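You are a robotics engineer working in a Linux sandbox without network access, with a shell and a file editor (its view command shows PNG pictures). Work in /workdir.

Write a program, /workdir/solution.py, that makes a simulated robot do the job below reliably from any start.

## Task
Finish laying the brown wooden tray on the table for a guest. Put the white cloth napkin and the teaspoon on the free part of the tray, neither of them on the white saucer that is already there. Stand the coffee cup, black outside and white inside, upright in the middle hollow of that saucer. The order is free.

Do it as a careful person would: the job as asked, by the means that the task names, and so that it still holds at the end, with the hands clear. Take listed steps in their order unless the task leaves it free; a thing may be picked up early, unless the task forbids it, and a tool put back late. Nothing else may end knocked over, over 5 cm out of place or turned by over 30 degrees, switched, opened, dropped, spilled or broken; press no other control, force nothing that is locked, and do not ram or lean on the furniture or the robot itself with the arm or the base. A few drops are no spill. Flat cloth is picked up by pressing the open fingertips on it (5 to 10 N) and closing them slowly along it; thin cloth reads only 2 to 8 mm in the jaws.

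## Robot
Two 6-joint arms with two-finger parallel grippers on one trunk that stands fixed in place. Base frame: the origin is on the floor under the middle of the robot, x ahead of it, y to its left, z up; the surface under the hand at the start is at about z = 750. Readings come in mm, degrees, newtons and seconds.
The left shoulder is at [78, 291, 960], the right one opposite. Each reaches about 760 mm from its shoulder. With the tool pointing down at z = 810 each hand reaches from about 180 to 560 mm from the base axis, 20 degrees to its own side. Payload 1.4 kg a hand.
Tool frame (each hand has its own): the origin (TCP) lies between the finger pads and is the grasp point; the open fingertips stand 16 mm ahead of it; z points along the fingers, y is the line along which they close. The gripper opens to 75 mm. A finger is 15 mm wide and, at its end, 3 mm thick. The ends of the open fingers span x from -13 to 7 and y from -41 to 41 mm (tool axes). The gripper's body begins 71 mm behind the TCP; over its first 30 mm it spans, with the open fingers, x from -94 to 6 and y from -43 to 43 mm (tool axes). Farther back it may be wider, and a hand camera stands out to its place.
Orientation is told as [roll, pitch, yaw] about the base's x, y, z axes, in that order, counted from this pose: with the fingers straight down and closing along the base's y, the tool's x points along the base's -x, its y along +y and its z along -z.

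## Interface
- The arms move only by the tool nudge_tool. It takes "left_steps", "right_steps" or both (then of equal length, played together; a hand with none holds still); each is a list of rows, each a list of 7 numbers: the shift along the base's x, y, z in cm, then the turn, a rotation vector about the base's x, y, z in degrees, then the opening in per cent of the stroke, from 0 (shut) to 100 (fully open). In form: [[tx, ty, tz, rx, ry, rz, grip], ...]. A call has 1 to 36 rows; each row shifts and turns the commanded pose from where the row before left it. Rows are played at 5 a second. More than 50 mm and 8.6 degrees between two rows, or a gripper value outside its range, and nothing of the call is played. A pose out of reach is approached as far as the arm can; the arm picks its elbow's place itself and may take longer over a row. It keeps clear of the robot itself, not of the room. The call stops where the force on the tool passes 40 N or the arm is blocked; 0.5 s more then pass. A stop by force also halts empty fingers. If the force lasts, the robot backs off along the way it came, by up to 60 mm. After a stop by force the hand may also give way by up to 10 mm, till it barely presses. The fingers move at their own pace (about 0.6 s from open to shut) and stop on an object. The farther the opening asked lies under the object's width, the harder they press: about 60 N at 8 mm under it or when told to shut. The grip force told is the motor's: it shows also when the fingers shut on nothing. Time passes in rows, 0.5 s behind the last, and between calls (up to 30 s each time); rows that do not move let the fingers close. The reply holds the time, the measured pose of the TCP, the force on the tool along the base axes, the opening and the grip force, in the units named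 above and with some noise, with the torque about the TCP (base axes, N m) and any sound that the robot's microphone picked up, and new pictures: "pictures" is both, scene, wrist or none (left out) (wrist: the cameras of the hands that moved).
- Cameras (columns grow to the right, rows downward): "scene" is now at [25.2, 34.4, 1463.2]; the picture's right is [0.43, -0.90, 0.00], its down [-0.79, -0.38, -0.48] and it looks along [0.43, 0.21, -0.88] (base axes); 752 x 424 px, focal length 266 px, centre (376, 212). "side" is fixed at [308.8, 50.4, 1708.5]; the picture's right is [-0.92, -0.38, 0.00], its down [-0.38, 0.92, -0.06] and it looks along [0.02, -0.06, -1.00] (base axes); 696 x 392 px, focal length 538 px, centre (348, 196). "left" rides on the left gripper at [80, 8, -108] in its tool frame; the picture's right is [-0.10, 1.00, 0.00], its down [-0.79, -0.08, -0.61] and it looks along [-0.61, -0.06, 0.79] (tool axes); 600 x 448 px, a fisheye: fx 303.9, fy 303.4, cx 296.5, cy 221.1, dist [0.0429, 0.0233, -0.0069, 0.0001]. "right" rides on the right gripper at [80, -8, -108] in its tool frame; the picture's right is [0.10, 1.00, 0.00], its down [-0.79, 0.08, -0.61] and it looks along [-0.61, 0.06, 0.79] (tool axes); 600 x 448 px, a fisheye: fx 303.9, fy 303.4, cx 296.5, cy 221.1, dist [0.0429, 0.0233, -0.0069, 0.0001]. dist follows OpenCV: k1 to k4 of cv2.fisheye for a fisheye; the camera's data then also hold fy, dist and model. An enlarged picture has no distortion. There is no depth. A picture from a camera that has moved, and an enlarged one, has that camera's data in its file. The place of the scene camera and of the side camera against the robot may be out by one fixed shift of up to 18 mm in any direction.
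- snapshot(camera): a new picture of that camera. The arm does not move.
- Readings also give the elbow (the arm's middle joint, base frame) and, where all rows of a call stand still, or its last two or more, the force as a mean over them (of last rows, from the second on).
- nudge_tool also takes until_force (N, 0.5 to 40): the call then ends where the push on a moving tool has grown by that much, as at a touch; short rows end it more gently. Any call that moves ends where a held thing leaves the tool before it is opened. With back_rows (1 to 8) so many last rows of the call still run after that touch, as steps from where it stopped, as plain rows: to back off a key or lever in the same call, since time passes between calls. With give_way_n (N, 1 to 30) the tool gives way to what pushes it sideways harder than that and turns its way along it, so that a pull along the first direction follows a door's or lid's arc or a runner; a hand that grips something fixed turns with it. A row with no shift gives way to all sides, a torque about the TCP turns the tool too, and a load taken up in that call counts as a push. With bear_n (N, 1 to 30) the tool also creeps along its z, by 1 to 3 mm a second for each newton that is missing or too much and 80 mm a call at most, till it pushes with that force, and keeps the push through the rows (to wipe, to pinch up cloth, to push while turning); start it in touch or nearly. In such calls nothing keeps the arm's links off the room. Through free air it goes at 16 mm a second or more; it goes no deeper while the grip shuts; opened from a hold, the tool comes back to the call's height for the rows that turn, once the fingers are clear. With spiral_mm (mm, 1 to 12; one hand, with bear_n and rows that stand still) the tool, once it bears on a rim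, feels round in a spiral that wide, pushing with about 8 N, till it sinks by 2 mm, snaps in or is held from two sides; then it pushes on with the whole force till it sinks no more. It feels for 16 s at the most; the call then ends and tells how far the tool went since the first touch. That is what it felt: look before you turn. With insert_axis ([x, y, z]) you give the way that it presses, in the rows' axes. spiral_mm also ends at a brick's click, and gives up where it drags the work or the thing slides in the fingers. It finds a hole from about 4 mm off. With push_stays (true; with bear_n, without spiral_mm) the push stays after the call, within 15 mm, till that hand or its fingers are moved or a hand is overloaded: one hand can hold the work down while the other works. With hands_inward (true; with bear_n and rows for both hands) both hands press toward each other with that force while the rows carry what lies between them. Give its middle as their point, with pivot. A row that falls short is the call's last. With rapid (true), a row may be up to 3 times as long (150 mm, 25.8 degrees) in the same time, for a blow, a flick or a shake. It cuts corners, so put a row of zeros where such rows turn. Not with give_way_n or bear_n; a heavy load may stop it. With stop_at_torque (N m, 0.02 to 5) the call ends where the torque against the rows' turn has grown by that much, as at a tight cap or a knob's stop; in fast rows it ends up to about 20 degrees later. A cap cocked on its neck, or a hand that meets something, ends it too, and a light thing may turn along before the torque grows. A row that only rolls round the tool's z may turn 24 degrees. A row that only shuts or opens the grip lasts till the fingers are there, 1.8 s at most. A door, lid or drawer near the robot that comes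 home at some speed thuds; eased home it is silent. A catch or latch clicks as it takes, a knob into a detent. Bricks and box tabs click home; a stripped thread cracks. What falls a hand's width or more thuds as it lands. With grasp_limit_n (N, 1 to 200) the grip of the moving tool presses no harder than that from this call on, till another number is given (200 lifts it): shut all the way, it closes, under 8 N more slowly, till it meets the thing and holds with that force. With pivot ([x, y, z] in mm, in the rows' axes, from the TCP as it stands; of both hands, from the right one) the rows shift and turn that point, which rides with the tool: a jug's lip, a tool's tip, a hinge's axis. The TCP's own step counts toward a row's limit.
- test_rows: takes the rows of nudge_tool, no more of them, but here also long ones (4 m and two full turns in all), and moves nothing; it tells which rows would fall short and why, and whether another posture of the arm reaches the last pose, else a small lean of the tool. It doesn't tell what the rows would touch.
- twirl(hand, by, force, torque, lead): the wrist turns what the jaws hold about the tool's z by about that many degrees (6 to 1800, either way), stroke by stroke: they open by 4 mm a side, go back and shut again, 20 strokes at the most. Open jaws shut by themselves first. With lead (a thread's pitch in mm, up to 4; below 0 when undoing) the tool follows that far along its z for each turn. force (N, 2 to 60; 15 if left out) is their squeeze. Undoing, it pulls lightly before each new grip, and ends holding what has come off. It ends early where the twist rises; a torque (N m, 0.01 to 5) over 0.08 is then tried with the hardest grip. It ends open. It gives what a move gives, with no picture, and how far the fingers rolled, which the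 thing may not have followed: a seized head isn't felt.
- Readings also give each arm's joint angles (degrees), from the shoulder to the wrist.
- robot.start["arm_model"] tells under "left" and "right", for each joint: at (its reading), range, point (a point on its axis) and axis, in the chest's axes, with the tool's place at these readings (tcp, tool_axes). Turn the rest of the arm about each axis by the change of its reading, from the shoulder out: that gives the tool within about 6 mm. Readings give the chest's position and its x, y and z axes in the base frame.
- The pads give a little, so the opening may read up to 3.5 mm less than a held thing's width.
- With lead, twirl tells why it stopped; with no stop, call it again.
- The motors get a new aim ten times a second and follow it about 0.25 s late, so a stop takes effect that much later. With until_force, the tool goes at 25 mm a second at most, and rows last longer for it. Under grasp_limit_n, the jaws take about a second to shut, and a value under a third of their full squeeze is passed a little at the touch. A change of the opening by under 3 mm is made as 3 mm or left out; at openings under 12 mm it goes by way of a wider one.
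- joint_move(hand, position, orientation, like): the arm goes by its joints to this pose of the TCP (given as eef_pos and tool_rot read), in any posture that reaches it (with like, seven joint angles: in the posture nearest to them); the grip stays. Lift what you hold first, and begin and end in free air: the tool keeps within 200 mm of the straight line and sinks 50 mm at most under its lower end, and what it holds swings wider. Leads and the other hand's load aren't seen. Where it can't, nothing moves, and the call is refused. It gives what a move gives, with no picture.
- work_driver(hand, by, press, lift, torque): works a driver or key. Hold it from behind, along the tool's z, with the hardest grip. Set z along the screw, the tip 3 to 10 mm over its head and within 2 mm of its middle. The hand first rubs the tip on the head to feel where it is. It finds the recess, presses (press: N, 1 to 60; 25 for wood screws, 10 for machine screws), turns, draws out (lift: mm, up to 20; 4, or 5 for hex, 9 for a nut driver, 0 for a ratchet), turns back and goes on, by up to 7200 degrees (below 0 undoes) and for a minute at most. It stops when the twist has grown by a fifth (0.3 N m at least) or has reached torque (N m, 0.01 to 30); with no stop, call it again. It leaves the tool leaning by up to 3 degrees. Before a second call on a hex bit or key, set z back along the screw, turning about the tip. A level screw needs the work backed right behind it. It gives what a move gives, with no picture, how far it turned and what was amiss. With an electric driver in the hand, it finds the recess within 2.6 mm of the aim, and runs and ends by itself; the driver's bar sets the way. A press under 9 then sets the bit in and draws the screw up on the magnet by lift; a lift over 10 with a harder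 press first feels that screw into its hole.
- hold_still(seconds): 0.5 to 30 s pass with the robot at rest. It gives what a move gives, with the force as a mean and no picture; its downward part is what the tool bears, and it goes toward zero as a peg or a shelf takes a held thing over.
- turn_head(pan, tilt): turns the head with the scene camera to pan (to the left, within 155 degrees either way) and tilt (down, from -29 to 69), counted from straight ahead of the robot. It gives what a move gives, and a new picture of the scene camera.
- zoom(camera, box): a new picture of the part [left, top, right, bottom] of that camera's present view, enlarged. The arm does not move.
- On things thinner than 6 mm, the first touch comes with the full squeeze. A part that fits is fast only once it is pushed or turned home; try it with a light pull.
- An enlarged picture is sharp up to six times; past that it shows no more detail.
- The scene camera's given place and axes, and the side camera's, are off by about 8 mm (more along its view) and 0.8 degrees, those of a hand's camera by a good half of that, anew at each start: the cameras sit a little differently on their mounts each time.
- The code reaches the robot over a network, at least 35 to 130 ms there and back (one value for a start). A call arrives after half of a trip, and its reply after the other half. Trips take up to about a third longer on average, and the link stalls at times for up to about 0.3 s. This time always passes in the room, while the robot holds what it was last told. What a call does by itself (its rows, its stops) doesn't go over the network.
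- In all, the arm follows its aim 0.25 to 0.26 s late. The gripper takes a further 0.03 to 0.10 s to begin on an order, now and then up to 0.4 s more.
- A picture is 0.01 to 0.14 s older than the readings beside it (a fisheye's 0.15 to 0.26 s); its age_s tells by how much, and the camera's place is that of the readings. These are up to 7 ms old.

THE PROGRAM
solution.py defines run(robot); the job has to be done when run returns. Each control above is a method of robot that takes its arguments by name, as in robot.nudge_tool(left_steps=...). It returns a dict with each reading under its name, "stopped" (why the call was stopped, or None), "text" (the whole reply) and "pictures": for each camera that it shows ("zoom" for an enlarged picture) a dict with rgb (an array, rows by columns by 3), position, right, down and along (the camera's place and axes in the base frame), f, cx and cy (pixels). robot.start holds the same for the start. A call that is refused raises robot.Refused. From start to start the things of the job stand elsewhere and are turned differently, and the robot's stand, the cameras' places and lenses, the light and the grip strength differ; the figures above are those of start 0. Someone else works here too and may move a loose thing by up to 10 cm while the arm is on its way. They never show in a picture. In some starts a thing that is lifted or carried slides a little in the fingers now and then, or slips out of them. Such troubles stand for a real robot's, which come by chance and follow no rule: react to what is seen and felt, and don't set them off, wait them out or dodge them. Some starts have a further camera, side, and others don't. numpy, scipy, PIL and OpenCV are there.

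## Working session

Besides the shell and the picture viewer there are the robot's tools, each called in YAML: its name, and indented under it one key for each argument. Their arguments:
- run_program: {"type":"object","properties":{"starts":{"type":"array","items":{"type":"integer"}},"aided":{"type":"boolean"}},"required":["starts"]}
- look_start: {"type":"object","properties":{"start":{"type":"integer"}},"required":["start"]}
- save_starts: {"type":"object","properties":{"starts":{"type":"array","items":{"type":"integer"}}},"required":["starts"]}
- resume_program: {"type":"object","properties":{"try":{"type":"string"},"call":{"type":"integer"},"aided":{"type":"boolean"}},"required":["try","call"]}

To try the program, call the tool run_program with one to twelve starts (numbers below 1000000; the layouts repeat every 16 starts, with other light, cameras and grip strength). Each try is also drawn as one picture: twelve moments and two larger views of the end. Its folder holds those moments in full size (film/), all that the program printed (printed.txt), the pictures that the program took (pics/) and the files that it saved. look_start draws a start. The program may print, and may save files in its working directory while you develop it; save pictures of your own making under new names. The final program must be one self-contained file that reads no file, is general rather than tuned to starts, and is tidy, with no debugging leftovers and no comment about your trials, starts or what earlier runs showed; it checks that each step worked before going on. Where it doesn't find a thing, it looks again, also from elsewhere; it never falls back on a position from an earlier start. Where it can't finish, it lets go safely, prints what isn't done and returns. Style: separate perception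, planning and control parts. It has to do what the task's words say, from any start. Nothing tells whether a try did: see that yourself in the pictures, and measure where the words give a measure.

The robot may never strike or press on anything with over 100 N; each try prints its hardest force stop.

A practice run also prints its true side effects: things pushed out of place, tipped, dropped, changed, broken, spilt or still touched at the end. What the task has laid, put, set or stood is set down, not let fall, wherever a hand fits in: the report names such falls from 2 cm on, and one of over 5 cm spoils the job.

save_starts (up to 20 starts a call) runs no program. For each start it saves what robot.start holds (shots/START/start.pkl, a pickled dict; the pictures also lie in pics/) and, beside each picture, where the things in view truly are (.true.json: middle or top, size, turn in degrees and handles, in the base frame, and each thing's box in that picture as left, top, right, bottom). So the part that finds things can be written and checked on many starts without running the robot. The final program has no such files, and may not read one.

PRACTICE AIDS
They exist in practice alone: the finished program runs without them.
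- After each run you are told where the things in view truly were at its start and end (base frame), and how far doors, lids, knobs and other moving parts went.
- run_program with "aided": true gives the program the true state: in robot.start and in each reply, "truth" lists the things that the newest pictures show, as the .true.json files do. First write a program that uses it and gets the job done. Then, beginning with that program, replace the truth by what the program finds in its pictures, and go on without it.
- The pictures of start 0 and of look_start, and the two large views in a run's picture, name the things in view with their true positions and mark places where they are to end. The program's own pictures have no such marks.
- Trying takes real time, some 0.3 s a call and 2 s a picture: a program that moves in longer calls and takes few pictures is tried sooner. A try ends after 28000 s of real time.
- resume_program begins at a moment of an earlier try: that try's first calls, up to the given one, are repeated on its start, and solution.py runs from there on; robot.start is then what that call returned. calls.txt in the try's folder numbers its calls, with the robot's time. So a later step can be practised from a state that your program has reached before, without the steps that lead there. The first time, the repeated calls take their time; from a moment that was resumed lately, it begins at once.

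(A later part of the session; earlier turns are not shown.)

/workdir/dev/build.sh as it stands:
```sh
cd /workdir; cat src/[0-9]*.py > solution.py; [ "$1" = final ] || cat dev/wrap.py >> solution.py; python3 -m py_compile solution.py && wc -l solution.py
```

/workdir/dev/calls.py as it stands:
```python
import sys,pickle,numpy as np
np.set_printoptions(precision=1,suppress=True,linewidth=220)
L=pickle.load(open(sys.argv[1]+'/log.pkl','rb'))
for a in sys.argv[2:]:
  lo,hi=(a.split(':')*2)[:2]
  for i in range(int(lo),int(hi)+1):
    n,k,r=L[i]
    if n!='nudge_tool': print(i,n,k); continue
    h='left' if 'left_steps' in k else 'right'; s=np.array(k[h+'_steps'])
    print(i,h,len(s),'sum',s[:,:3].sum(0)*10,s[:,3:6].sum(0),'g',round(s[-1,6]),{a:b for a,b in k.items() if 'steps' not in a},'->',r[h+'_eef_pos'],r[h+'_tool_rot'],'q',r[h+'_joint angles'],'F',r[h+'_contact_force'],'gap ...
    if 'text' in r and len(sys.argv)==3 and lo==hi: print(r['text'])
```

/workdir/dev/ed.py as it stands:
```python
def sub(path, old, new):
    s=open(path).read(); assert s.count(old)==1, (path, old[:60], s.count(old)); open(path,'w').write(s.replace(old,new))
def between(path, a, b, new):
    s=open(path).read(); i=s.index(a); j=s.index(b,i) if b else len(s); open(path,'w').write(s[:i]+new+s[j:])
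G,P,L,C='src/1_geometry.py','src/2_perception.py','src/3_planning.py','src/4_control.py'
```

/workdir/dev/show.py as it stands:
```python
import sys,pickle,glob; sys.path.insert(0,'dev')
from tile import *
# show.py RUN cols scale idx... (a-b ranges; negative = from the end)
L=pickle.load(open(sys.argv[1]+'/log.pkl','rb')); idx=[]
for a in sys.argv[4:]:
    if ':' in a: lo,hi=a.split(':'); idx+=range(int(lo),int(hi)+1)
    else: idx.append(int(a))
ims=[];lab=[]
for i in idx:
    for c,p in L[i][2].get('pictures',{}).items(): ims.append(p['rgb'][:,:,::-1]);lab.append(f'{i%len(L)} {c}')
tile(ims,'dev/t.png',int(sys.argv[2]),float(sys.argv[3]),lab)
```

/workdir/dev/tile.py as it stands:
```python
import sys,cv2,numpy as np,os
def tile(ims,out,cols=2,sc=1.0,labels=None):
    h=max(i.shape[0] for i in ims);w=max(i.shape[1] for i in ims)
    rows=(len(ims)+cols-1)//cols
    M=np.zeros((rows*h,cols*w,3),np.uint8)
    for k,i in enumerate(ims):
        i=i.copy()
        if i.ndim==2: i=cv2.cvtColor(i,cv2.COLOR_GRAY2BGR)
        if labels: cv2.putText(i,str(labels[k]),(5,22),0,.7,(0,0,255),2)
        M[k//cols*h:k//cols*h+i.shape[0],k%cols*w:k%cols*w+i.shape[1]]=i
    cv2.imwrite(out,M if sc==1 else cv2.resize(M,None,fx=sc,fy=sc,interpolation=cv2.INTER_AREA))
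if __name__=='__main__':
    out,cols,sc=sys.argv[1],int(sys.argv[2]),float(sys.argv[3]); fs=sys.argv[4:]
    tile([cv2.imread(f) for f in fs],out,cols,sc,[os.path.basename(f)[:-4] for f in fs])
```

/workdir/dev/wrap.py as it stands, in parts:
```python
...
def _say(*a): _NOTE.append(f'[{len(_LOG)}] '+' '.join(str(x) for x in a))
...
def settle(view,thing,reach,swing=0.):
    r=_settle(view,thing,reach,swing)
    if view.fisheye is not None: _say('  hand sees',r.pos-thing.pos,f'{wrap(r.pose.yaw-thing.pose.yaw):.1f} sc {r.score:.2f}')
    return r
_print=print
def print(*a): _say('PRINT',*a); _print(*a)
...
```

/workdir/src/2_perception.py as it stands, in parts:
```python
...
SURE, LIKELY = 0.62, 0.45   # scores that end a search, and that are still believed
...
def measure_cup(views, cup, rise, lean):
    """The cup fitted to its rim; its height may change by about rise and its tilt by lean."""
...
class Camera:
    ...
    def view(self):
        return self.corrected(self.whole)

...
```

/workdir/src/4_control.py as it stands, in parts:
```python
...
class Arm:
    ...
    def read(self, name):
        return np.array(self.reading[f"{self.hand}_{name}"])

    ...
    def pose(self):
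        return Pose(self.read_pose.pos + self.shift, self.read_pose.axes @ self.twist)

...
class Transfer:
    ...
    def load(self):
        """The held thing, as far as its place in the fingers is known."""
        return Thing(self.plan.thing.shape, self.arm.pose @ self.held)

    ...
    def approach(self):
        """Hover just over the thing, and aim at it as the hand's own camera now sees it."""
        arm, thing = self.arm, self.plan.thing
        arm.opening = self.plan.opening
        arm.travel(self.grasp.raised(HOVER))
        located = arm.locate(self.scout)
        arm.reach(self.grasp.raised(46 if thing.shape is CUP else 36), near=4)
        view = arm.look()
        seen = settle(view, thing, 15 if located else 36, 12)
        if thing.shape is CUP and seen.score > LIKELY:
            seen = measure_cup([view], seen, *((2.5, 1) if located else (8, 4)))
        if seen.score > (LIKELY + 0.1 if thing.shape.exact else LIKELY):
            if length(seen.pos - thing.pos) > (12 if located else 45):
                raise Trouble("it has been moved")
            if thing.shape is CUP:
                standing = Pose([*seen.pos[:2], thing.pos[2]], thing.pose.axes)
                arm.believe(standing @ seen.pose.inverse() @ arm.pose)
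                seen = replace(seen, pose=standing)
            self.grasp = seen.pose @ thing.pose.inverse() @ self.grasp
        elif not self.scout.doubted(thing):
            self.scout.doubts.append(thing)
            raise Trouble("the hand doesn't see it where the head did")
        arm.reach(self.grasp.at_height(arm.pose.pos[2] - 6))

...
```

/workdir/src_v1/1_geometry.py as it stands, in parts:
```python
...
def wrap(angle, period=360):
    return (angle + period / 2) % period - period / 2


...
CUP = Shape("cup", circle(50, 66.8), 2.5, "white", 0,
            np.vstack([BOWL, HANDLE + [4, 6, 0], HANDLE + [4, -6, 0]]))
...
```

```bash
cd /workdir && sed -n '/PLAN spoon/,$p' runs/014_start1/notes.txt | cut -c1-190; python3 - <<'E'
import pickle
L=pickle.load(open('/workdir/runs/014_start1/log.pkl','rb'))
print([(i,k.get('camera')) for i,(n,k,r) in enumerate(L) if r.get('pictures') and i>100])
E
```

```text
[50] PLAN spoon right cost 38 open 34 tilt 30/30 route 19 z 798
[52]   locate right True [  4.2 -14.6   1.8] [-0.1 -1.1  2.5]
[53]   reach [1.9 1.8 1. ] [-1.1 -0.4  0.1] lead [-1.5  1.7 19.7 -0.5 -0.2  0.4]
[54]   hand sees [0.6 0.2 0. ] 0.7 sc 0.93
[55]   reach [0.7 0.5 1.5] [-0.3  0.3  0.2] lead [-2.2  1.2 18.2 -0.8  0.1  0.6]
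[55]  approached, shift (array([0.8, 0.3, 0. ]), array([ 0. , -0. ,  0.7]))
[60]   descend True [ 0.  -0.5  4.3] [ 0.  -0.3  0.2] lead [-2.4  1.2  7.4  0.2  0.3  0.2] F [2.1 1.6 5.5]
[68]  took gap 5.9
[70]   reach [0.2 1.3 2.1] [-0.2  0.1 -0.1] lead [ 1.7  3.1 32.6  0.7 -0.7  0.2]
[71]   reach [-2.5  3.4  1.6] [ 0.7 -0.2 -0.7] lead [ 4.2 -0.3 31.   0.3 -1.1 -0.5]
[71]  carried gap 5.9
[72]   locate right True [ -1.9 -10.   -1.1] [-1.9 -0.9  3.2]
[75]   reach [-0.3 -1.1 -1.3] [ 0.3 -0.2  0. ] lead [ 1.7  1.8 24.  -0.1 -0.1  0.4]
[80]   descend True [ 1.4  0.2 -0.5] [-0.3  0.4  0.1] lead [-3.5  0.9 14.2 -0.3  1.3  0.2] F [-4.4 -1.8  6.1]
[82]  let go; goal [ 465.1 -133.1  754. ]
[89] SURVEY tray [ 558.3 -141.1  750. ] yaw 45 tilt 0.0 sc 0.77 | saucer [ 614.2 -110.8  754. ] yaw 0 tilt 0.0 sc 0.99 | cup [696.2 128.1 749.9] yaw 100 tilt 0.5 sc 0.99 | spoon [ 469.  -134
[89] PLAN cup left cost 52 open 42 tilt 43/43 route 27 z 852
[91]   locate left True [ 7.4  0.8 -3.8] [ 2.6  0.5 -1.9]
[93]   reach [ 1.   0.1 -1.8] [-0.   0.1  0.1] lead [-0.7 -2.  -5.9  0.5  0.3  0. ]
[94]   hand sees [-1.2  1.9  0. ] 0.0 sc 0.56
[97]   reach [ 0.6 -0.9 -1.3] [ 0.1 -0.   0.2] lead [-0.8  2.  -3.9 -0.1  0.6  0.3]
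[97]  approached, shift (array([7.3, 0.4, 0. ]), array([-0., -0.,  0.]))
[101]   descend False [-0.6  0.6 -0.7] [-0.1 -0.7  0. ] lead [ 0.2  1.1 -3.7  0.3 -0.   0.3] F [-7.6  1.9  0.5]
[102]  took gap 8.2
[104]   reach [-2.   1.1 -2.7] [-0.1 -1.7 -0.2] lead [15.4 -6.6 36.7 -1.4 -5.7 -0.4]
[107]   reach [-1.   0.  -0.1] [ 0.2  0.1 -0.2] lead [ 9.  -7.1  8.5 -1.7 -2.3  0.2]
[107]  carried gap 7.9
[108]   locate left True [ 1.1  2.2 -4. ] [ 0.5  1.2 -1. ]
[110]   reach [ 0.6 -1.5  0.9] [ 0.3  0.1 -0. ] lead [ 12.8 -10.5  13.7  -2.1  -2.9   0.2]
[116]   descend True [ 4.2 -3.7 -2. ] [ 1.2  1.1 -0. ] lead [ 4.5 -0.8  2.  -0.3 -1.   0.2] F [-0.6 -1.6  0. ]
[118]  let go; goal [390. -10. 750.]
[125] SURVEY tray [ 558.3 -141.3  750. ] yaw 45 tilt 0.0 sc 0.77 | saucer [ 614.2 -110.8  754. ] yaw 0 tilt 0.0 sc 0.99 | cup [394.5 -21.8 749.9] yaw 92 tilt 0.6 sc 1.00 | spoon [ 469.  -134
[125] PLAN cup right cost 41 open 42 tilt 35/35 route 19 z 852
[127]   locate right True [  0.1 -10.9   2.8] [-1.5  0.9  2.5]
[128]   reach [ 1.9 -0.1  0.2] [ 0.1  0.2 -0.1] lead [-3.5  0.6 21.1 -0.3  0.4 -0.1]
[129]   hand sees [0.2 0.  0. ] 0.0 sc 0.90
[130]   reach [-0.1 -0.7 -0.5] [ 0.  -0.1  0.2] lead [-3.3  1.3 21.6 -0.2  0.3  0.1]
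[130]  approached, shift (array([0.4, 0.5, 0. ]), array([-0.,  0.,  0.]))
[135]   descend False [-0.1  0.1 -0.7] [-0.1  0.3  0. ] lead [-1.3 -0.3 21.6 -0.2  0.6  0.3] F [ 1.1 -0.5  1.9]
[136]  took gap 7.6
[139]   reach [ 2.  -0.4  1.4] [0.  0.2 0.3] lead [12.6 13.4 47.6  3.6 -3.5  0. ]
[141]   reach [2.  0.5 2. ] [-0.7  0.3  0.1] lead [ 7.9  3.9 39.9  1.5 -2.5  0.5]
[141]  carried gap 7.3
[143]   locate left True [ 1.1 -0.7  0.4] [ 0.4  1.1 -1.7]
[145]   track rel [ 9.8 -3.4 29.8] tilt 4.4 sc 0.99/0.99 guess [ 1.2  1.2 33.5] TRUE rel [ 6.2 -1.4] tilt 4 z 31.0
[147]   reach [-0.3  0.1 -0.2] [-0.1 -0.1  0.1] lead [10.5  5.2 40.4  2.3 -2.3  0.1]
[149]   track rel [ 0.7  0.5 12.5] tilt 0.2 sc 0.96/0.99 guess [-0.   0.2 11.9] TRUE rel [-0.8  1.6] tilt 1 z 14.0
[150]   reach [ 0.4 -0.7  0.9] [ 0.  -0.1  0.1] lead [10.1  5.9 39.4  2.3 -2.4  0.2]
[152]   track rel [-2.1 -0.2  9.6] tilt 0.4 sc 0.96/0.99 guess [ 0.4 -0.7  6.9] TRUE rel [-1.8  0.6] tilt 1 z 8.5
[153]   reach [-0.9 -0.2  0.1] [-0.2 -0.4 -0. ] lead [11.   6.1 39.3  2.  -2.8  0.2]
[155]   track rel [-0.4 -0.2  5. ] tilt 0.5 sc 0.94/0.99 guess [-1.3  0.   6.3] TRUE rel [-0.8  0.6] tilt 1 z 5.5
[156]   handed over [ 0.4 -0.8 -0.9] [ 0.3 -0.2 -0. ]
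[158]   track rel [ 1.2 -2.7 -0.3] tilt 0.5 sc 0.92/0.99 guess [ 0.1 -1.2 -1.1] TRUE rel [ 0.2 -1.4] tilt 0 z 0.5
[160]  let go; goal [ 614.2 -110.8  761. ]
[168] SURVEY tray [ 558.3 -141.3  750. ] yaw 46 tilt 0.0 sc 0.64 | saucer [ 615.5 -110.5  754. ] yaw 0 tilt 0.0 sc 0.69 | cup [ 615.4 -113.7  761. ] yaw 84 tilt 0.8 sc 0.90 | spoon [ 469.  -
[168] PRINT The tray is laid.
[168] cpu 41
[(107, None), (120, 'scene'), (121, 'scene'), (122, 'scene'), (123, 'scene'), (124, 'scene'), (126, None), (128, None), (142, None), (143, 'scene'), (144, 'left'), (147, 'scene'), (148, 'left'), (150, 'scene'), (151, 'left'), (153, 'scene'), (154, 'left'), (156, 'scene'), (157, 'left'), (163, 'scene'), (164, 'scene'), (165, 'scene'), (166, 'scene'), (167, 'scene')]
```

```bash
cd /workdir && python3 dev/show.py runs/014_start1 3 0.7 93 107 128 142 143 144 156 157 163
```

```text
(no output)
```

View /workdir/dev/t.png

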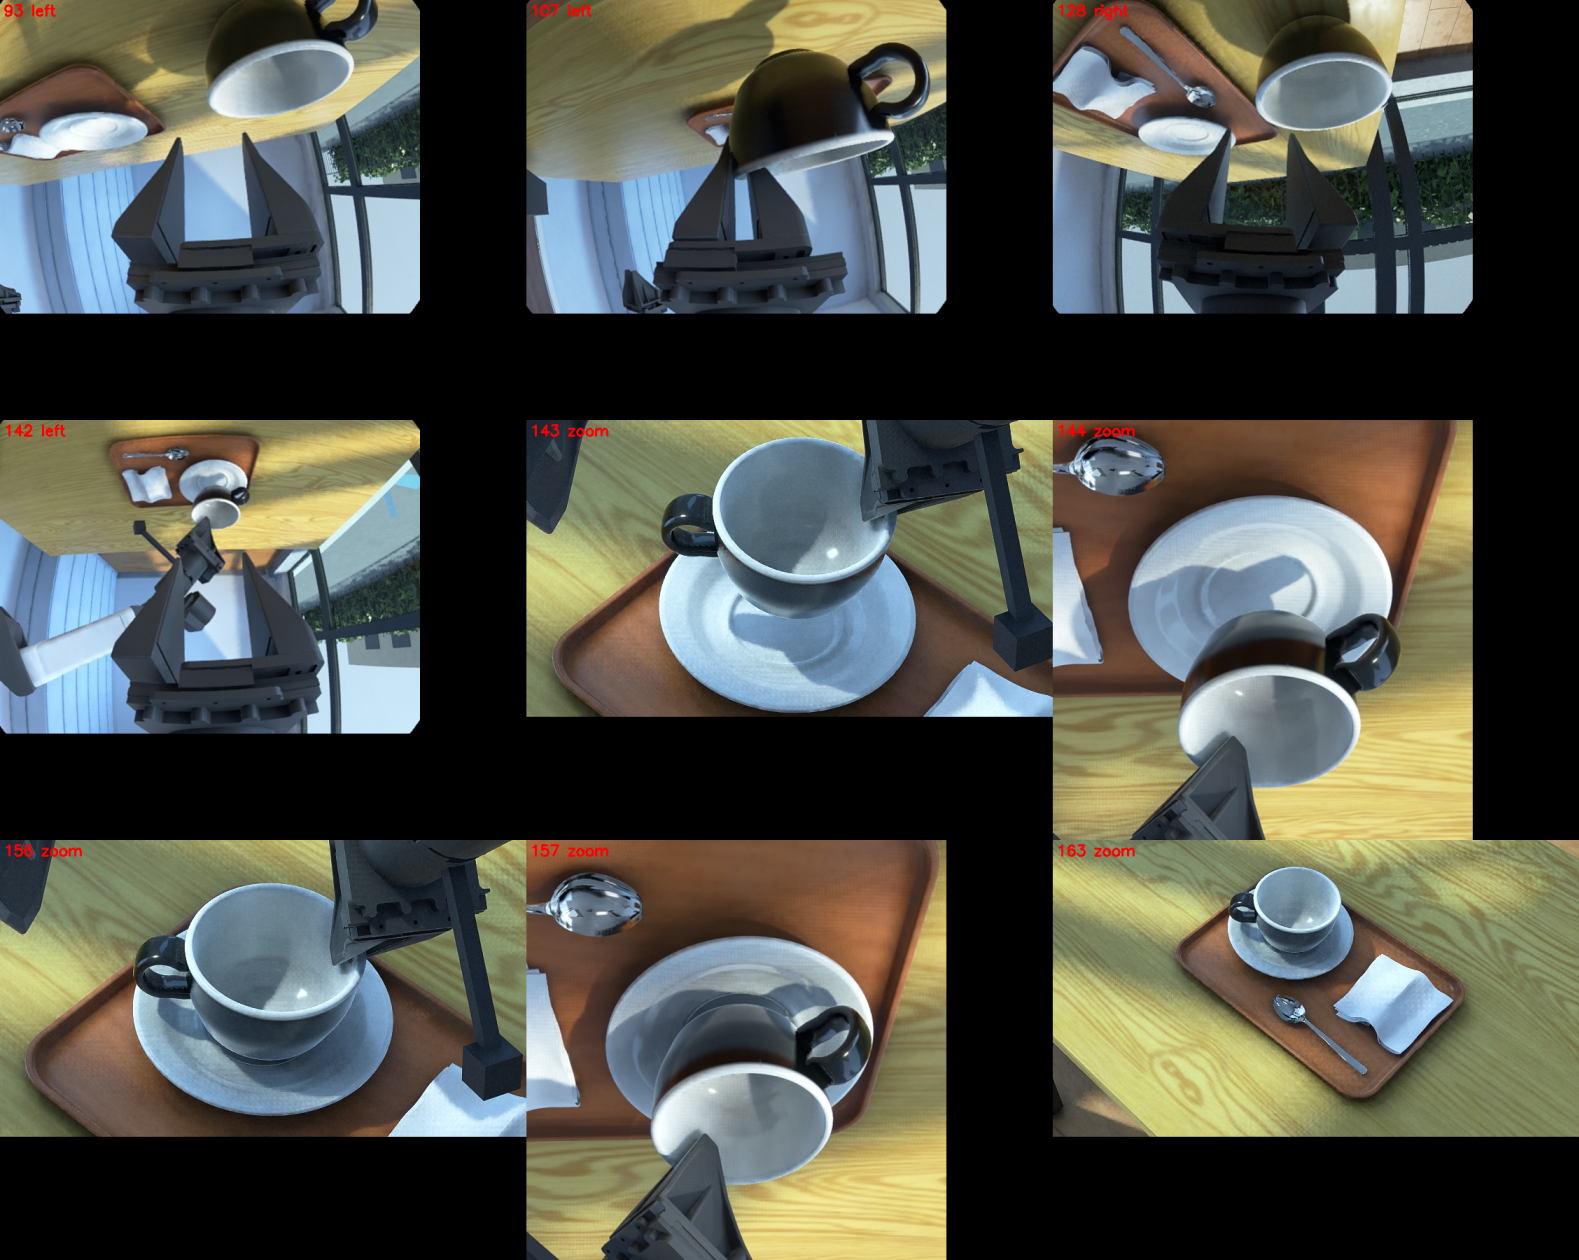

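```bash
cd /workdir && python3 - <<'E'
exec(open('dev/ed.py').read())
sub(C,'''        seen = settle(view, thing, 15 if located else 36, 12)
        if thing.shape is CUP and seen.score > LIKELY:
            seen = measure_cup([view], seen, *((2.5, 1) if located else (8, 4)))
''','''        reach = 15 if located else 36
        seen = find_cup([view], thing, reach, 6) if thing.shape is CUP else settle(view, thing, reach, 12)
''')
W='dev/wrap.py'
sub(W,"_print=print","""_fc=find_cup
def find_cup(views,g,*a):
    r=_fc(views,g,*a)
    if views[0].fisheye is not None: _say('  hand finds cup',r.pos-g.pos,f'tilt {r.pose.tilt:.1f} sc {r.score:.2f}')
    return r
_print=print""")
sub(W,"if view.fisheye is not None: _say('  hand sees'","if view.fisheye is not None and thing.shape is not CUP: _say('  hand sees'")
E
cat > dev/sum.sh <<'E'
# short summary of runs: sh dev/sum.sh runs/015_*
for r in "$@"; do echo "== $r"; grep -E "PLAN|PRINT|hand sees|hand finds|took|carried|False \[.*\] \[.*\]$|Traceback|Error|cpu" $r/notes.txt | sed -E 's/^\[([0-9]+)\] +/\1:/; s/ +/ /g; s/route.*//' | tr '\n' '|' | sed 's/|\([0-9]*:PLAN\)/\n\1/g'; echo; grep "track rel" $r/notes.txt | tail -1 | cut -c1-150;  grep -c "track rel" $r/notes.txt; done
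E
sh dev/build.sh
```

```text
1521 solution.py
```

run_program:
  starts: [2,3,5,6,7,14]
  aided: true

```text
start 2: the program ran to its end; ended at 242 s after 136 calls; force stops 0; side effects: none; picture: runs/015_start2/film.png
truly, at the start (base frame, mm): cloth napkin middle [322.0, -49.0, 752.0], its own corners [[330.0, 29.0, 751.0], [316.0, 23.0, 753.0], [322.0, 21.0, 753.0], [325.0, 24.0, 755.0]], 28% lying open; tray top [483.0, -132.0, 754.0], turned -134.0 degrees; teaspoon middle [372.0, 83.0, 757.0], turned 132.0 degrees; coffee cup middle [586.0, 173.0, 784.0], turned 84.0 degrees; saucer top [540.0, -101.0, 761.0], turned -135.0 degrees; wooden tray middle [483.0, -132.0, 757.0], turned -134.0 degrees; saucer middle [540.0, -101.0, 765.0], turned -135.0 degrees
truly, at the end (base frame, mm): cloth napkin middle [450.0, -201.0, 760.0], its own corners [[508.0, -222.0, 755.0], [515.0, -196.0, 757.0], [515.0, -197.0, 770.0], [514.0, -202.0, 771.0]], 25% lying open; tray top [483.0, -132.0, 754.0], turned -134.0 degrees; teaspoon middle [389.0, -125.0, 761.0], turned 45.0 degrees; coffee cup middle [555.0, -92.0, 796.0], turned 25.0 degrees; saucer top [541.0, -101.0, 761.0], turned -135.0 degrees; wooden tray middle [483.0, -132.0, 757.0], turned -134.0 degrees
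The tray is laid.

start 3: the program ran to its end; ended at 251 s after 154 calls; force stops 0; side effects: none; picture: runs/015_start3/film.png
truly, at the start (base frame, mm): cloth napkin middle [357.0, -84.0, 752.0], its own corners [[366.0, -6.0, 751.0], [351.0, -12.0, 753.0], [357.0, -14.0, 753.0], [361.0, -12.0, 755.0]], 28% lying open; tray top [518.0, -167.0, 754.0], turned -134.0 degrees; teaspoon middle [307.0, -4.0, 757.0], turned -128.0 degrees; coffee cup middle [532.0, 114.0, 784.0], turned 35.0 degrees; saucer top [576.0, -136.0, 761.0], turned -135.0 degrees; wooden tray middle [518.0, -167.0, 757.0], turned -134.0 degrees; saucer middle [576.0, -136.0, 765.0], turned -135.0 degrees
truly, at the end (base frame, mm): cloth napkin middle [475.0, -249.0, 759.0], its own corners [[484.0, -171.0, 756.0], [467.0, -179.0, 757.0], [470.0, -182.0, 758.0], [470.0, -181.0, 759.0]], 26% lying open; tray top [518.0, -167.0, 754.0], turned -134.0 degrees; teaspoon middle [429.0, -156.0, 761.0], turned -135.0 degrees; coffee cup middle [584.0, -127.0, 796.0], turned 50.0 degrees; saucer top [575.0, -136.0, 761.0], turned -135.0 degrees; wooden tray middle [518.0, -167.0, 757.0], turned -134.0 degrees
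The tray is laid.

start 5: the program ran to its end; ended at 233 s after 131 calls; force stops 0; side effects: none; picture: runs/015_start5/film.png
truly, at the start (base frame, mm): cloth napkin middle [322.0, 22.0, 752.0], its own corners [[330.0, 100.0, 751.0], [316.0, 94.0, 753.0], [322.0, 92.0, 753.0], [325.0, 94.0, 755.0]], 28% lying open; tray top [483.0, -61.0, 754.0], turned -134.0 degrees; teaspoon middle [403.0, 134.0, 757.0], turned -45.0 degrees; coffee cup middle [652.0, 164.0, 784.0], turned -28.0 degrees; saucer top [540.0, -30.0, 761.0], turned -135.0 degrees; wooden tray middle [483.0, -61.0, 757.0], turned -134.0 degrees; saucer middle [540.0, -30.0, 765.0], turned -135.0 degrees
truly, at the end (base frame, mm): cloth napkin middle [436.0, -153.0, 761.0], its own corners [[470.0, -209.0, 754.0], [483.0, -170.0, 754.0], [505.0, -143.0, 754.0], [508.0, -149.0, 757.0]], 24% lying open; tray top [483.0, -61.0, 754.0], turned -134.0 degrees; teaspoon middle [387.0, -58.0, 761.0], turned -133.0 degrees; coffee cup middle [548.0, -40.0, 796.0], turned -47.0 degrees; saucer top [541.0, -30.0, 761.0], turned -135.0 degrees
The tray is laid.

start 6: the program ran to its end; ended at 235 s after 149 calls; force stops 0; side effects: none; picture: runs/015_start6/film.png
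truly, at the start (base frame, mm): cloth napkin middle [357.0, -14.0, 752.0], its own corners [[366.0, 65.0, 751.0], [351.0, 58.0, 753.0], [357.0, 57.0, 753.0], [361.0, 59.0, 755.0]], 28% lying open; tray top [518.0, -96.0, 754.0], turned -134.0 degrees; teaspoon middle [395.0, 110.0, 757.0], turned -33.0 degrees; coffee cup middle [662.0, 158.0, 784.0], turned 67.0 degrees; saucer top [576.0, -65.0, 761.0], turned -135.0 degrees; wooden tray middle [518.0, -96.0, 757.0], turned -134.0 degrees; saucer middle [576.0, -65.0, 765.0], turned -135.0 degrees
truly, at the end (base frame, mm): cloth napkin middle [485.0, -168.0, 760.0], its own corners [[474.0, -129.0, 755.0], [479.0, -98.0, 755.0], [481.0, -102.0, 759.0], [482.0, -103.0, 766.0]], 25% lying open; tray top [518.0, -96.0, 754.0], turned -134.0 degrees; teaspoon middle [426.0, -85.0, 761.0], turned 42.0 degrees; coffee cup middle [588.0, -58.0, 796.0], turned 22.0 degrees; saucer top [576.0, -66.0, 761.0], turned -135.0 degrees
The tray is laid.

start 7: the program ran to its end; ended at 245 s after 140 calls; force stops 0; side effects: none; picture: runs/015_start7/film.png
truly, at the start (base frame, mm): cloth napkin middle [357.0, -14.0, 752.0], its own corners [[366.0, 65.0, 751.0], [351.0, 58.0, 753.0], [357.0, 57.0, 753.0], [361.0, 59.0, 755.0]], 28% lying open; tray top [518.0, -96.0, 754.0], turned -134.0 degrees; teaspoon middle [393.0, 78.0, 757.0], turned 129.0 degrees; coffee cup middle [584.0, 265.0, 784.0], turned -128.0 degrees; saucer top [576.0, -66.0, 761.0], turned -135.0 degrees; wooden tray middle [518.0, -96.0, 757.0], turned -134.0 degrees; saucer middle [576.0, -66.0, 765.0], turned -135.0 degrees
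truly, at the end (base frame, mm): cloth napkin middle [472.0, -182.0, 760.0], its own corners [[480.0, -105.0, 755.0], [462.0, -113.0, 757.0], [460.0, -119.0, 757.0], [463.0, -117.0, 758.0]], 25% lying open; tray top [518.0, -96.0, 754.0], turned -134.0 degrees; teaspoon middle [425.0, -90.0, 761.0], turned -138.0 degrees; coffee cup middle [567.0, -76.0, 796.0], turned -125.0 degrees; saucer top [576.0, -66.0, 761.0], turned -135.0 degrees
The tray is laid.

start 14: the program ran to its end; ended at 375 s after 256 calls; force stops 0; side effects: none; picture: runs/015_start14/film.png
truly, at the start (base frame, mm): cloth napkin middle [393.0, -49.0, 752.0], its own corners [[401.0, 29.0, 751.0], [387.0, 23.0, 753.0], [392.0, 21.0, 753.0], [396.0, 24.0, 755.0]], 28% lying open; tray top [554.0, -132.0, 754.0], turned -134.0 degrees; teaspoon middle [474.0, 64.0, 757.0], turned -45.0 degrees; coffee cup middle [555.0, 154.0, 784.0], turned 31.0 degrees; saucer top [611.0, -101.0, 761.0], turned -135.0 degrees; wooden tray middle [554.0, -132.0, 757.0], turned -134.0 degrees; saucer middle [611.0, -101.0, 765.0], turned -135.0 degrees
truly, at the end (base frame, mm): cloth napkin middle [515.0, -212.0, 758.0], its own corners [[520.0, -134.0, 755.0], [503.0, -142.0, 757.0], [508.0, -145.0, 757.0], [512.0, -142.0, 761.0]], 27% lying open; tray top [554.0, -131.0, 754.0], turned -134.0 degrees; teaspoon middle [481.0, 85.0, 757.0], turned -31.0 degrees; coffee cup middle [621.0, -94.0, 796.0], turned 35.0 degrees; saucer top [611.0, -101.0, 761.0], turned -135.0 degrees
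The spoon: the hand doesn't see it where the head did. Looking again.
The spoon: the hand doesn't see it where the head did. Looking again.
The spoon: the grasp missed (12.1 mm between the fingers). Looking again.
The spoon: the grasp missed (14.3 mm between the fingers). Looking again.
The spoon: the hand doesn't see it where the head did. Looking again.
The spoon: the grasp missed (17.8 mm between the fingers). Looking again.
Not done: the spoon isn't in its place.
```

```bash
cd /workdir && sh dev/sum.sh runs/015_start{2,3,5,6,7} 2>/dev/null || true; for r in 2 3 5 6 7; do sh dev/sum.sh runs/015_start$r; done; grep -v "reach" runs/015_start14/notes.txt | sed -E 's/tray.*\| spoon/spoon/' | cut -c1-170 | sed -n '/PLAN spoon/,$p' | head -70
```

```text
== runs/015_start2
14:PLAN napkin right cost 7 open 75 tilt 0/0 |21:hand sees [0. 0. 0.] 1.7 sc 0.94|28:descend False [0.4 0.9 0.2] [ 0.1 0. -0.2] lead [-1.5 -0.5 -4.2 -0.2 0.3 -0.3] F [-1.3 -1.7 1.4]|29:took gap 4.2|33:carried gap 4.0
51:PLAN spoon right cost 18 open 34 tilt 0/0 |56:hand sees [1.4 1.9 0. ] 0.0 sc 0.91|72:took gap 5.5|76:carried gap 5.5
92:PLAN cup left cost 60 open 42 tilt 36/35 |97:hand finds cup [ 0.2 1.1 -0.1] tilt 0.4 sc 0.98|103:descend False [-0.3 0.5 -1.1] [-0. -0.1 -0.1] lead [-2.6 0.8 -6.4 0.3 0.5 0. ] F [-2.2 1. 1.8]|104:took gap 7.7|108:carried gap 7.4|137:PRINT The tray is laid.|137:cpu 30|
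[127]   track rel [1.1 1.6 0.1] tilt 0.4 sc 0.73/0.99 guess [ 0.7  1.3 -1.4] TRUE rel [-0.1  1.9] tilt 0 z 0.0
4
== runs/015_start3
14:PLAN napkin right cost 3 open 75 tilt 0/0 |18:hand sees [0. 0. 0.] 0.0 sc 0.96|22:descend False [-0.2 -0. -0.4] [-0.1 0.2 0.1] lead [-2.7 -0.3 -3.9 -0. 0.6 0.2] F [-0.2 -0.1 1.8]|23:took gap 4.0|27:carried gap 4.0
45:PLAN spoon right cost 10 open 34 tilt 0/0 |50:hand sees [-0.8 0.8 0. ] -0.5 sc 0.88|63:took gap 6.1|67:carried gap 6.1
84:PLAN cup right cost 43 open 42 tilt 35/35 |88:hand finds cup [ 1.7 -1. -0.5] tilt 0.4 sc 0.98|99:descend False [-0.6 -0.4 -1.3] [ 0.1 -0.1 0.1] lead [-1.3 -1.9 14. -0.5 0.4 0.1] F [0.8 1.3 0.8]|100:took gap 6.8|105:carried gap 6.8|155:PRINT The tray is laid.|155:cpu 30|
[145]   track rel [-0.3 -2.  -0. ] tilt 0.6 sc 0.88/0.99 guess [-0.3 -2.9 -1.3] TRUE rel [-0.3 -2.1] tilt 0 z 0.0
7
== runs/015_start5
14:PLAN napkin right cost 7 open 75 tilt 0/0 |19:hand sees [ 0. -2.5 0. ] 0.0 sc 0.97|23:descend False [1.1 0.7 0.8] [-0.1 0.1 -0. ] lead [ 0.2 -3.2 -6. -0.5 0.1 0.2] F [-0.8 0.1 1.9]|24:took gap 5.4|27:carried gap 3.4
48:PLAN spoon left cost 19 open 34 tilt 0/0 |53:hand sees [ 0. -0.2 0. ] 0.5 sc 0.89|67:took gap 6.1|70:carried gap 6.1
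87:PLAN cup left cost 42 open 42 tilt 26/25 |91:hand finds cup [ 2. 2.9 -0.4] tilt 0.5 sc 0.96|101:descend False [-2.1 0.6 -6. ] [-0. -0.4 -0.1] lead [-0.6 0.7 -1.2 0.2 -0. -0. ] F [ 6.7 -1.2 0.2]|102:took gap 7.0|107:carried gap 6.5|132:PRINT The tray is laid.|132:cpu 28|
[122]   track rel [-2.8  0.7  0.1] tilt 0.4 sc 0.76/0.94 guess [-2.2  2.1 -1.4] TRUE rel [-2.9  0.6] tilt 0 z 0.0
4
== runs/015_start6
14:PLAN napkin right cost 5 open 75 tilt 0/0 |19:hand sees [2.5 0. 0. ] 1.7 sc 0.97|25:descend False [-1.4 -0.7 -2.2] [ 0.3 -0.5 0.1] lead [ 0.6 -3.3 -3.7 -0.6 0.3 -0.2] F [-2.6 -1.2 2.4]|26:took gap 3.6|30:carried gap 3.6
48:PLAN spoon left cost 31 open 34 tilt 0/10 |53:hand sees [-1.4 0. 0. ] 0.0 sc 0.93|73:took gap 5.8|76:carried gap 5.8
96:PLAN cup left cost 61 open 42 tilt 43/43 |101:hand finds cup [ 2.3 1.8 -1.1] tilt 0.3 sc 1.00|115:descend False [-0.8 0.2 -1.5] [-0.1 -0. -0.1] lead [-1. 2.7 -4.3 0.3 0.6 -0.1] F [-3.9 1.5 0.9]|116:took gap 7.6|122:carried gap 7.6|150:PRINT The tray is laid.|150:cpu 28|
[140]   track rel [-0.9  2.4  0.8] tilt 0.6 sc 0.79/1.00 guess [-1.5  1.8 -0.5] TRUE rel [-1.4  2.6] tilt 0 z 0.0
4
== runs/015_start7
14:PLAN napkin right cost 5 open 75 tilt 0/0 |21:hand sees [0. 0. 0.] 0.0 sc 0.97|32:descend False [0.5 0.1 0.7] [-0.1 0.1 0.1] lead [-2.1 -1.2 -4.2 -0.3 0.6 0.2] F [-2.4 -1. 1.8]|33:took gap 4.0|37:carried gap 3.7
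55:PLAN spoon right cost 24 open 34 tilt 0/0 |60:hand sees [ 1.7 -0.8 0. ] 0.0 sc 0.93|79:took gap 5.3|81:carried gap 5.3
98:PLAN cup left cost 56 open 42 tilt 43/43 |103:hand finds cup [ 1.8 3.4 -1.3] tilt 0.4 sc 1.00|109:descend False [-1.4 -0.3 -1.6] [ 0.3 -0. 0.2] lead [-0.9 0.3 -6.7 -0.3 0.4 -0.1] F [-0.5 0. 1.2]|110:took gap 7.8|114:carried gap 7.4|141:PRINT The tray is laid.|141:cpu 27|
[131]   track rel [-0.1  1.7  0.5] tilt 0.7 sc 0.83/0.99 guess [ 0.7  1.7 -1.2] TRUE rel [-0.7  1.9] tilt 0 z 0.5
4
== runs/015_start2
14:PLAN napkin right cost 7 open 75 tilt 0/0 |21:hand sees [0. 0. 0.] 1.7 sc 0.94|28:descend False [0.4 0.9 0.2] [ 0.1 0. -0.2] lead [-1.5 -0.5 -4.2 -0.2 0.3 -0.3] F [-1.3 -1.7 1.4]|29:took gap 4.2|33:carried gap 4.0
51:PLAN spoon right cost 18 open 34 tilt 0/0 |56:hand sees [1.4 1.9 0. ] 0.0 sc 0.91|72:took gap 5.5|76:carried gap 5.5
92:PLAN cup left cost 60 open 42 tilt 36/35 |97:hand finds cup [ 0.2 1.1 -0.1] tilt 0.4 sc 0.98|103:descend False [-0.3 0.5 -1.1] [-0. -0.1 -0.1] lead [-2.6 0.8 -6.4 0.3 0.5 0. ] F [-2.2 1. 1.8]|104:took gap 7.7|108:carried gap 7.4|137:PRINT The tray is laid.|137:cpu 30|
[127]   track rel [1.1 1.6 0.1] tilt 0.4 sc 0.73/0.99 guess [ 0.7  1.3 -1.4] TRUE rel [-0.1  1.9] tilt 0 z 0.0
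4
== runs/015_start3
14:PLAN napkin right cost 3 open 75 tilt 0/0 |18:hand sees [0. 0. 0.] 0.0 sc 0.96|22:descend False [-0.2 -0. -0.4] [-0.1 0.2 0.1] lead [-2.7 -0.3 -3.9 -0. 0.6 0.2] F [-0.2 -0.1 1.8]|23:took gap 4.0|27:carried gap 4.0
45:PLAN spoon right cost 10 open 34 tilt 0/0 |50:hand sees [-0.8 0.8 0. ] -0.5 sc 0.88|63:took gap 6.1|67:carried gap 6.1
84:PLAN cup right cost 43 open 42 tilt 35/35 |88:hand finds cup [ 1.7 -1. -0.5] tilt 0.4 sc 0.98|99:descend False [-0.6 -0.4 -1.3] [ 0.1 -0.1 0.1] lead [-1.3 -1.9 14. -0.5 0.4 0.1] F [0.8 1.3 0.8]|100:took gap 6.8|105:carried gap 6.8|155:PRINT The tray is laid.|155:cpu 30|
[145]   track rel [-0.3 -2.  -0. ] tilt 0.6 sc 0.88/0.99 guess [-0.3 -2.9 -1.3] TRUE rel [-0.3 -2.1] tilt 0 z 0.0
7
== runs/015_start5
14:PLAN napkin right cost 7 open 75 tilt 0/0 |19:hand sees [ 0. -2.5 0. ] 0.0 sc 0.97|23:descend False [1.1 0.7 0.8] [-0.1 0.1 -0. ] lead [ 0.2 -3.2 -6. -0.5 0.1 0.2] F [-0.8 0.1 1.9]|24:took gap 5.4|27:carried gap 3.4
48:PLAN spoon left cost 19 open 34 tilt 0/0 |53:hand sees [ 0. -0.2 0. ] 0.5 sc 0.89|67:took gap 6.1|70:carried gap 6.1
87:PLAN cup left cost 42 open 42 tilt 26/25 |91:hand finds cup [ 2. 2.9 -0.4] tilt 0.5 sc 0.96|101:descend False [-2.1 0.6 -6. ] [-0. -0.4 -0.1] lead [-0.6 0.7 -1.2 0.2 -0. -0. ] F [ 6.7 -1.2 0.2]|102:took gap 7.0|107:carried gap 6.5|132:PRINT The tray is laid.|132:cpu 28|
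[122]   track rel [-2.8  0.7  0.1] tilt 0.4 sc 0.76/0.94 guess [-2.2  2.1 -1.4] TRUE rel [-2.9  0.6] tilt 0 z 0.0
4
== runs/015_start6
14:PLAN napkin right cost 5 open 75 tilt 0/0 |19:hand sees [2.5 0. 0. ] 1.7 sc 0.97|25:descend False [-1.4 -0.7 -2.2] [ 0.3 -0.5 0.1] lead [ 0.6 -3.3 -3.7 -0.6 0.3 -0.2] F [-2.6 -1.2 2.4]|26:took gap 3.6|30:carried gap 3.6
48:PLAN spoon left cost 31 open 34 tilt 0/10 |53:hand sees [-1.4 0. 0. ] 0.0 sc 0.93|73:took gap 5.8|76:carried gap 5.8
96:PLAN cup left cost 61 open 42 tilt 43/43 |101:hand finds cup [ 2.3 1.8 -1.1] tilt 0.3 sc 1.00|115:descend False [-0.8 0.2 -1.5] [-0.1 -0. -0.1] lead [-1. 2.7 -4.3 0.3 0.6 -0.1] F [-3.9 1.5 0.9]|116:took gap 7.6|122:carried gap 7.6|150:PRINT The tray is laid.|150:cpu 28|
[140]   track rel [-0.9  2.4  0.8] tilt 0.6 sc 0.79/1.00 guess [-1.5  1.8 -0.5] TRUE rel [-1.4  2.6] tilt 0 z 0.0
4
== runs/015_start7
14:PLAN napkin right cost 5 open 75 tilt 0/0 |21:hand sees [0. 0. 0.] 0.0 sc 0.97|32:descend False [0.5 0.1 0.7] [-0.1 0.1 0.1] lead [-2.1 -1.2 -4.2 -0.3 0.6 0.2] F [-2.4 -1. 1.8]|33:took gap 4.0|37:carried gap 3.7
55:PLAN spoon right cost 24 open 34 tilt 0/0 |60:hand sees [ 1.7 -0.8 0. ] 0.0 sc 0.93|79:took gap 5.3|81:carried gap 5.3
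98:PLAN cup left cost 56 open 42 tilt 43/43 |103:hand finds cup [ 1.8 3.4 -1.3] tilt 0.4 sc 1.00|109:descend False [-1.4 -0.3 -1.6] [ 0.3 -0. 0.2] lead [-0.9 0.3 -6.7 -0.3 0.4 -0.1] F [-0.5 0. 1.2]|110:took gap 7.8|114:carried gap 7.4|141:PRINT The tray is laid.|141:cpu 27|
[131]   track rel [-0.1  1.7  0.5] tilt 0.7 sc 0.83/0.99 guess [ 0.7  1.7 -1.2] TRUE rel [-0.7  1.9] tilt 0 z 0.5
4
[46] PLAN spoon left cost 53 open 34 tilt 0/18 route 25 z 800
[48]   locate left True [ 4.7 -2.  -0.2] [ 0.1 -3.1  3.1]
[50]   hand sees [-6.9 10.2  0. ] -5.0 sc 0.11
[50] PRINT The spoon: the hand doesn't see it where the head did. Looking again.
[63] SURVEY spoon [517.3 109.2 750. ] yaw -60 tilt 0.0 sc 0.70 | napkin [ 517.1 -212.1  754. ] yaw 45 tilt 0.0 sc 0.92 ['napkin']
[63] PLAN spoon left cost 53 open 34 tilt 15/23 route 21 z 854
[65]   locate left True [ 5.1 -2.1  2.6] [-0.9 -2.9  3.6]
[67]   hand sees [-2.7  6.3  0. ] 0.0 sc 0.44
[67] PRINT The spoon: the hand doesn't see it where the head did. Looking again.
[82] SURVEY spoon [517.3 109.2 750. ] yaw -60 tilt 0.0 sc 0.70 | napkin [ 517.1 -212.3  754. ] yaw 45 tilt 0.0 sc 0.92 ['napkin']
[82] PLAN spoon left cost 53 open 34 tilt 15/23 route 21 z 854
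[84]   locate left True [ 5.1 -1.9  2.4] [-0.9 -2.9  3.7]
[87]   hand sees [-0.8  2.7  0. ] 0.0 sc 0.49
[88]  approached, shift (array([0., 0., 0.]), array([0., 0., 0.]))
[92]   descend True [ 2.  -0.3  8.7] [ 0.1  0.5 -0. ] lead [-10.    1.2 -21.1   0.5   2.6  -0.2] F [-3.4  1.9  6.4]
[102] PRINT The spoon: the grasp missed (12.1 mm between the fingers). Looking again.
[109] SURVEY spoon [506.8 105.2 750. ] yaw -51 tilt 0.0 sc 0.66 | napkin [ 517.1 -212.1  754. ] yaw 45 tilt 0.0 sc 0.92 ['napkin']
[109] PLAN spoon left cost 54 open 34 tilt 15/23 route 29 z 799
[111]   locate left True [ 5.1 -1.   2.8] [-0.3 -3.1  3.6]
[114]   hand sees [-1.7  0.8  0. ] -0.2 sc 0.70
[117]  approached, shift (array([-1.6,  0.9,  0. ]), array([-0. ,  0. , -0.2]))
[122]   descend True [ 4.1 -0.4  8.4] [-0.2  0.7 -0.1] lead [-17.4   3.4 -20.4   0.5   4.4   0.2] F [-3.4  2.   5.7]
[131] PRINT The spoon: the grasp missed (14.3 mm between the fingers). Looking again.
[138] SURVEY spoon [500.1 102.3 750. ] yaw -54 tilt 0.0 sc 0.75 | napkin [ 517.1 -212.2  754. ] yaw 45 tilt 0.0 sc 0.92 ['napkin']
[138] PLAN spoon left cost 53 open 34 tilt 0/18 route 29 z 800
[140]   locate left True [11.3 -0.3 -6.3] [-0.1 -2.8  2.8]
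[143]   hand sees [2.3 6.7 0. ] 0.7 sc 0.45
[143] PRINT The spoon: the hand doesn't see it where the head did. Looking again.
[158] SURVEY spoon [500.  102.3 750. ] yaw -54 tilt 0.0 sc 0.76 | napkin [ 517.1 -212.2  754. ] yaw 45 tilt 0.0 sc 0.92 ['napkin']
[158] PLAN spoon left cost 53 open 34 tilt 0/18 route 29 z 800
[160]   locate left True [ 8.8 -1.5 -4.3] [-0.3 -3.   2.9]
[162]   hand sees [2.3 1.4 0. ] -0.8 sc 0.42
[166]  approached, shift (array([0., 0., 0.]), array([0., 0., 0.]))
[173]   descend True [ 3.8 -0.9  5.2] [0.2 1.  0.1] lead [-23.9   6.9 -25.1   1.3   6.2   0.3] F [-0.1  0.2  8.9]
[182] PRINT The spoon: the grasp missed (17.8 mm between the fingers). Looking again.
[197] SURVEY spoon [494.8  97.7 750. ] yaw -48 tilt 0.0 sc 0.81 | napkin [ 517.1 -212.1  754. ] yaw 45 tilt 0.0 sc 0.92 ['napkin']
[197] PLAN cup right cost 49 open 42 tilt 35/35 route 21 z 852
[199]   locate right True [1.8 4.1 0.5] [ 1.1 -0.7  0.4]
[202]   hand finds cup [ 1.5  0.1 -2.1] tilt 0.4 sc 0.99
[210]  approached, shift (array([1.5, 0.1, 0. ]), array([0., 0., 0.]))
[216]   descend False [-1.2 -0.6 -3.2] [ 0.3 -0.4 -0.1] lead [ 1.7 -0.2 22.2 -0.3 -0.  -0.1] F [-6.  -4.9  0.7]
[217]  took gap 6.8
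[222]  carried gap 7.0
[224]   locate left True [ 0.9 -2.5  8. ] [ 1.2 -3.1  3.5]
[226]   track rel [-5.5 -4.5 36.4] tilt 0.7 sc 0.78/0.96 guess [-0.2  3.3 35.5] TRUE rel [-5.7 -4.5] tilt 1 z 36.5
[231]   track rel [ 2.2 -1.5 11.8] tilt 0.5 sc 0.85/0.99 guess [ 0.8 -0.3 11.9] TRUE rel [ 1.1 -0.3] tilt 1 z 12.0
[235]   track rel [ 1.4 -0.1  7.1] tilt 0.3 sc 0.85/0.99 guess [0.8 0.5 6.8] TRUE rel [0.1 0.7] tilt 1 z 8.0
[236]   handed over [-1.4 -1.4 -1. ] [ 0.6 -0.2  0.2]
[238]   track rel [-0.5 -1.7 -0.8] tilt 0.9 sc 0.78/0.99 guess [-1.4 -1.9 -1.4] TRUE rel [-0.9 -1.3] tilt 1 z 0.5
[240]  let go; goal [ 610.8 -100.8  761. ]
[257] SURVEY spoon [485.   86.7 750. ] yaw -35 tilt 0.0 sc 0.81 | napkin [ 517.5 -211.   754. ] yaw 45 tilt 0.0 sc 0.91 ['napkin', 'cup']
[257] PRINT Not done: the spoon isn't in its place.
[257] cpu 58
```

```bash
cd /workdir && sed -i 's/|False \\\[.\*\\\] \\\[.\*\\\]\$|/|locate.*False|/' dev/sum.sh && cat dev/sum.sh | head -3 | cut -c1-160; python3 - <<'E'
import pickle
L=pickle.load(open('/workdir/runs/015_start14/log.pkl','rb'))
last=None
for i,(n,k,r) in enumerate(L):
    for t in r.get('truth',[]):
        if t['name'] in('teaspoon',):
            c=(t['centre'],t['yaw'],t.get('tilt'))
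            if c!=last: print(i,c)
            last=c
E
python3 dev/calls.py runs/015_start14 88:101 | cut -c1-200; python3 dev/show.py runs/015_start14 3 0.7 47 49 55:62 66 86 113 161
```

```text
# short summary of runs: sh dev/sum.sh runs/015_*
for r in "$@"; do echo "== $r"; grep -E "PLAN|PRINT|hand sees|hand finds|took|carried|locate.*False|Traceback|Error|cpu" $r/notes.txt | sed -E 's/^\[([0-9]+)\] 
0 ([474.0, 64.0, 757.0], -45.0, 0)
48 ([511.0, 109.0, 757.0], -62.0, 13)
101 ([501.0, 104.0, 757.0], -52.0, 13)
129 ([496.0, 101.0, 757.0], -50.0, 18)
178 ([496.0, 100.0, 757.0], -50.0, 18)
179 ([494.0, 99.0, 757.0], -48.0, 18)
180 ([491.0, 97.0, 757.0], -46.0, 18)
181 ([491.0, 97.0, 757.0], -45.0, 18)
182 ([490.0, 96.0, 757.0], -45.0, 18)
216 ([490.0, 95.0, 757.0], -44.0, 18)
217 ([481.0, 85.0, 757.0], -31.0, 18)
88 left 5 sum [ -0.9   0.5 -14. ] [0.  0.1 0. ] g 45 {} -> [508.2, 120.5, 782.9] [-1.4, -12.3, -56.7] q [21.9, 56.3, 0.0, 65.5, 48.8, 81.8, -34.3] F [-0.4, 0.8, 1.8] gap 34.3 None 151.1
89 left 5 sum [-2.1  1.1 -9.9] [0.  0.4 0.1] g 45 {} -> [507.9, 122.2, 772.9] [-1.4, -12.3, -56.5] q [21.7, 57.0, 0.0, 66.7, 46.9, 81.9, -34.3] F [-0.3, 0.6, 3.9] gap 34.3 None 152.6
90 left 4 sum [-1.8 -0.6 -5. ] [ 0.   0.4 -0.1] g 45 {} -> [508.8, 122.9, 771.9] [-1.5, -12.4, -56.6] q [21.6, 57.2, 0.0, 66.6, 46.8, 81.7, -34.4] F [-4.7, 1.9, 4.1] gap 34.3 None 154.0
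91 left 4 sum [-2.7 -1.3 -5. ] [0.2 0.4 0. ] g 45 {} -> [508.1, 121.3, 771.8] [-1.4, -12.4, -56.6] q [21.8, 57.2, 0.0, 66.7, 46.7, 81.8, -34.3] F [-3.4, 1.9, 6.4] gap 34.3 None 155.3
92 left 1 sum [0.  0.  3.5] [0. 0. 0.] g 45 {} -> [508.2, 121.3, 772.0] [-1.4, -12.4, -56.6] q [21.8, 57.1, 0.0, 66.7, 46.7, 81.8, -34.3] F [-4.8, 1.0, 5.2] gap 34.3 None 156.1
93 left 1 sum [0.  0.  3.5] [0. 0. 0.] g 45 {} -> [508.2, 121.2, 772.3] [-1.4, -12.5, -56.6] q [21.8, 57.1, 0.0, 66.7, 46.7, 81.8, -34.3] F [4.5, -0.1, 3.3] gap 34.3 None 156.9
94 left 1 sum [0.  0.  3.5] [0. 0. 0.] g 45 {} -> [508.2, 121.3, 772.2] [-1.4, -12.4, -56.6] q [21.8, 57.1, 0.0, 66.6, 46.8, 81.7, -34.3] F [-2.0, 0.8, 3.2] gap 34.3 None 157.6
95 left 1 sum [0.  0.  3.5] [0. 0. 0.] g 45 {} -> [508.1, 121.5, 772.4] [-1.5, -12.4, -56.6] q [21.8, 57.1, 0.0, 66.6, 46.9, 81.7, -34.3] F [1.8, -1.3, 0.2] gap 34.5 None 158.4
96 left 1 sum [0.  0.  3.5] [0. 0. 0.] g 45 {} -> [507.7, 121.8, 772.4] [-1.5, -12.3, -56.6] q [21.8, 57.1, 0.0, 66.6, 47.0, 81.8, -34.3] F [-0.9, 0.9, 0.5] gap 34.5 None 159.2
97 left 1 sum [0.  0.  3.5] [0. 0. 0.] g 45 {} -> [505.4, 123.1, 772.9] [-1.9, -11.7, -56.5] q [21.8, 57.1, 0.0, 66.4, 47.9, 81.8, -34.3] F [-2.2, 1.9, -0.1] gap 34.5 None 159.9
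98 left 1 sum [0.  0.  3.5] [0. 0. 0.] g 45 {} -> [504.3, 123.5, 773.6] [-2.1, -11.5, -56.4] q [21.8, 57.1, 0.0, 66.3, 48.2, 81.8, -34.3] F [-0.1, 1.1, 0.0] gap 34.5 None 160.7
99 left 1 sum [0.  0.  3.5] [0. 0. 0.] g 45 {} -> [503.2, 124.0, 774.8] [-2.3, -11.1, -56.4] q [21.7, 57.1, 0.0, 66.0, 48.9, 81.8, -34.3] F [3.1, -0.7, -2.4] gap 34.5 None 161.4
100 left 9 sum [0. 0. 0.] [0. 0. 0.] g 0 {} -> [507.1, 123.6, 786.2] [-1.3, -12.0, -56.7] q [21.7, 55.7, 0.0, 66.0, 49.1, 82.1, -34.5] F [-5.9, 2.7, 1.1] gap 12.1 None 168.9
101 left 4 sum [0. 0. 0.] [0. 0. 0.] g 45 {} -> [503.6, 124.1, 786.0] [-2.0, -11.5, -56.6] q [21.8, 55.7, 0.0, 66.0, 49.9, 81.8, -34.5] F [-5.1, 2.3, 0.6] gap 34.1 None 170.5
```

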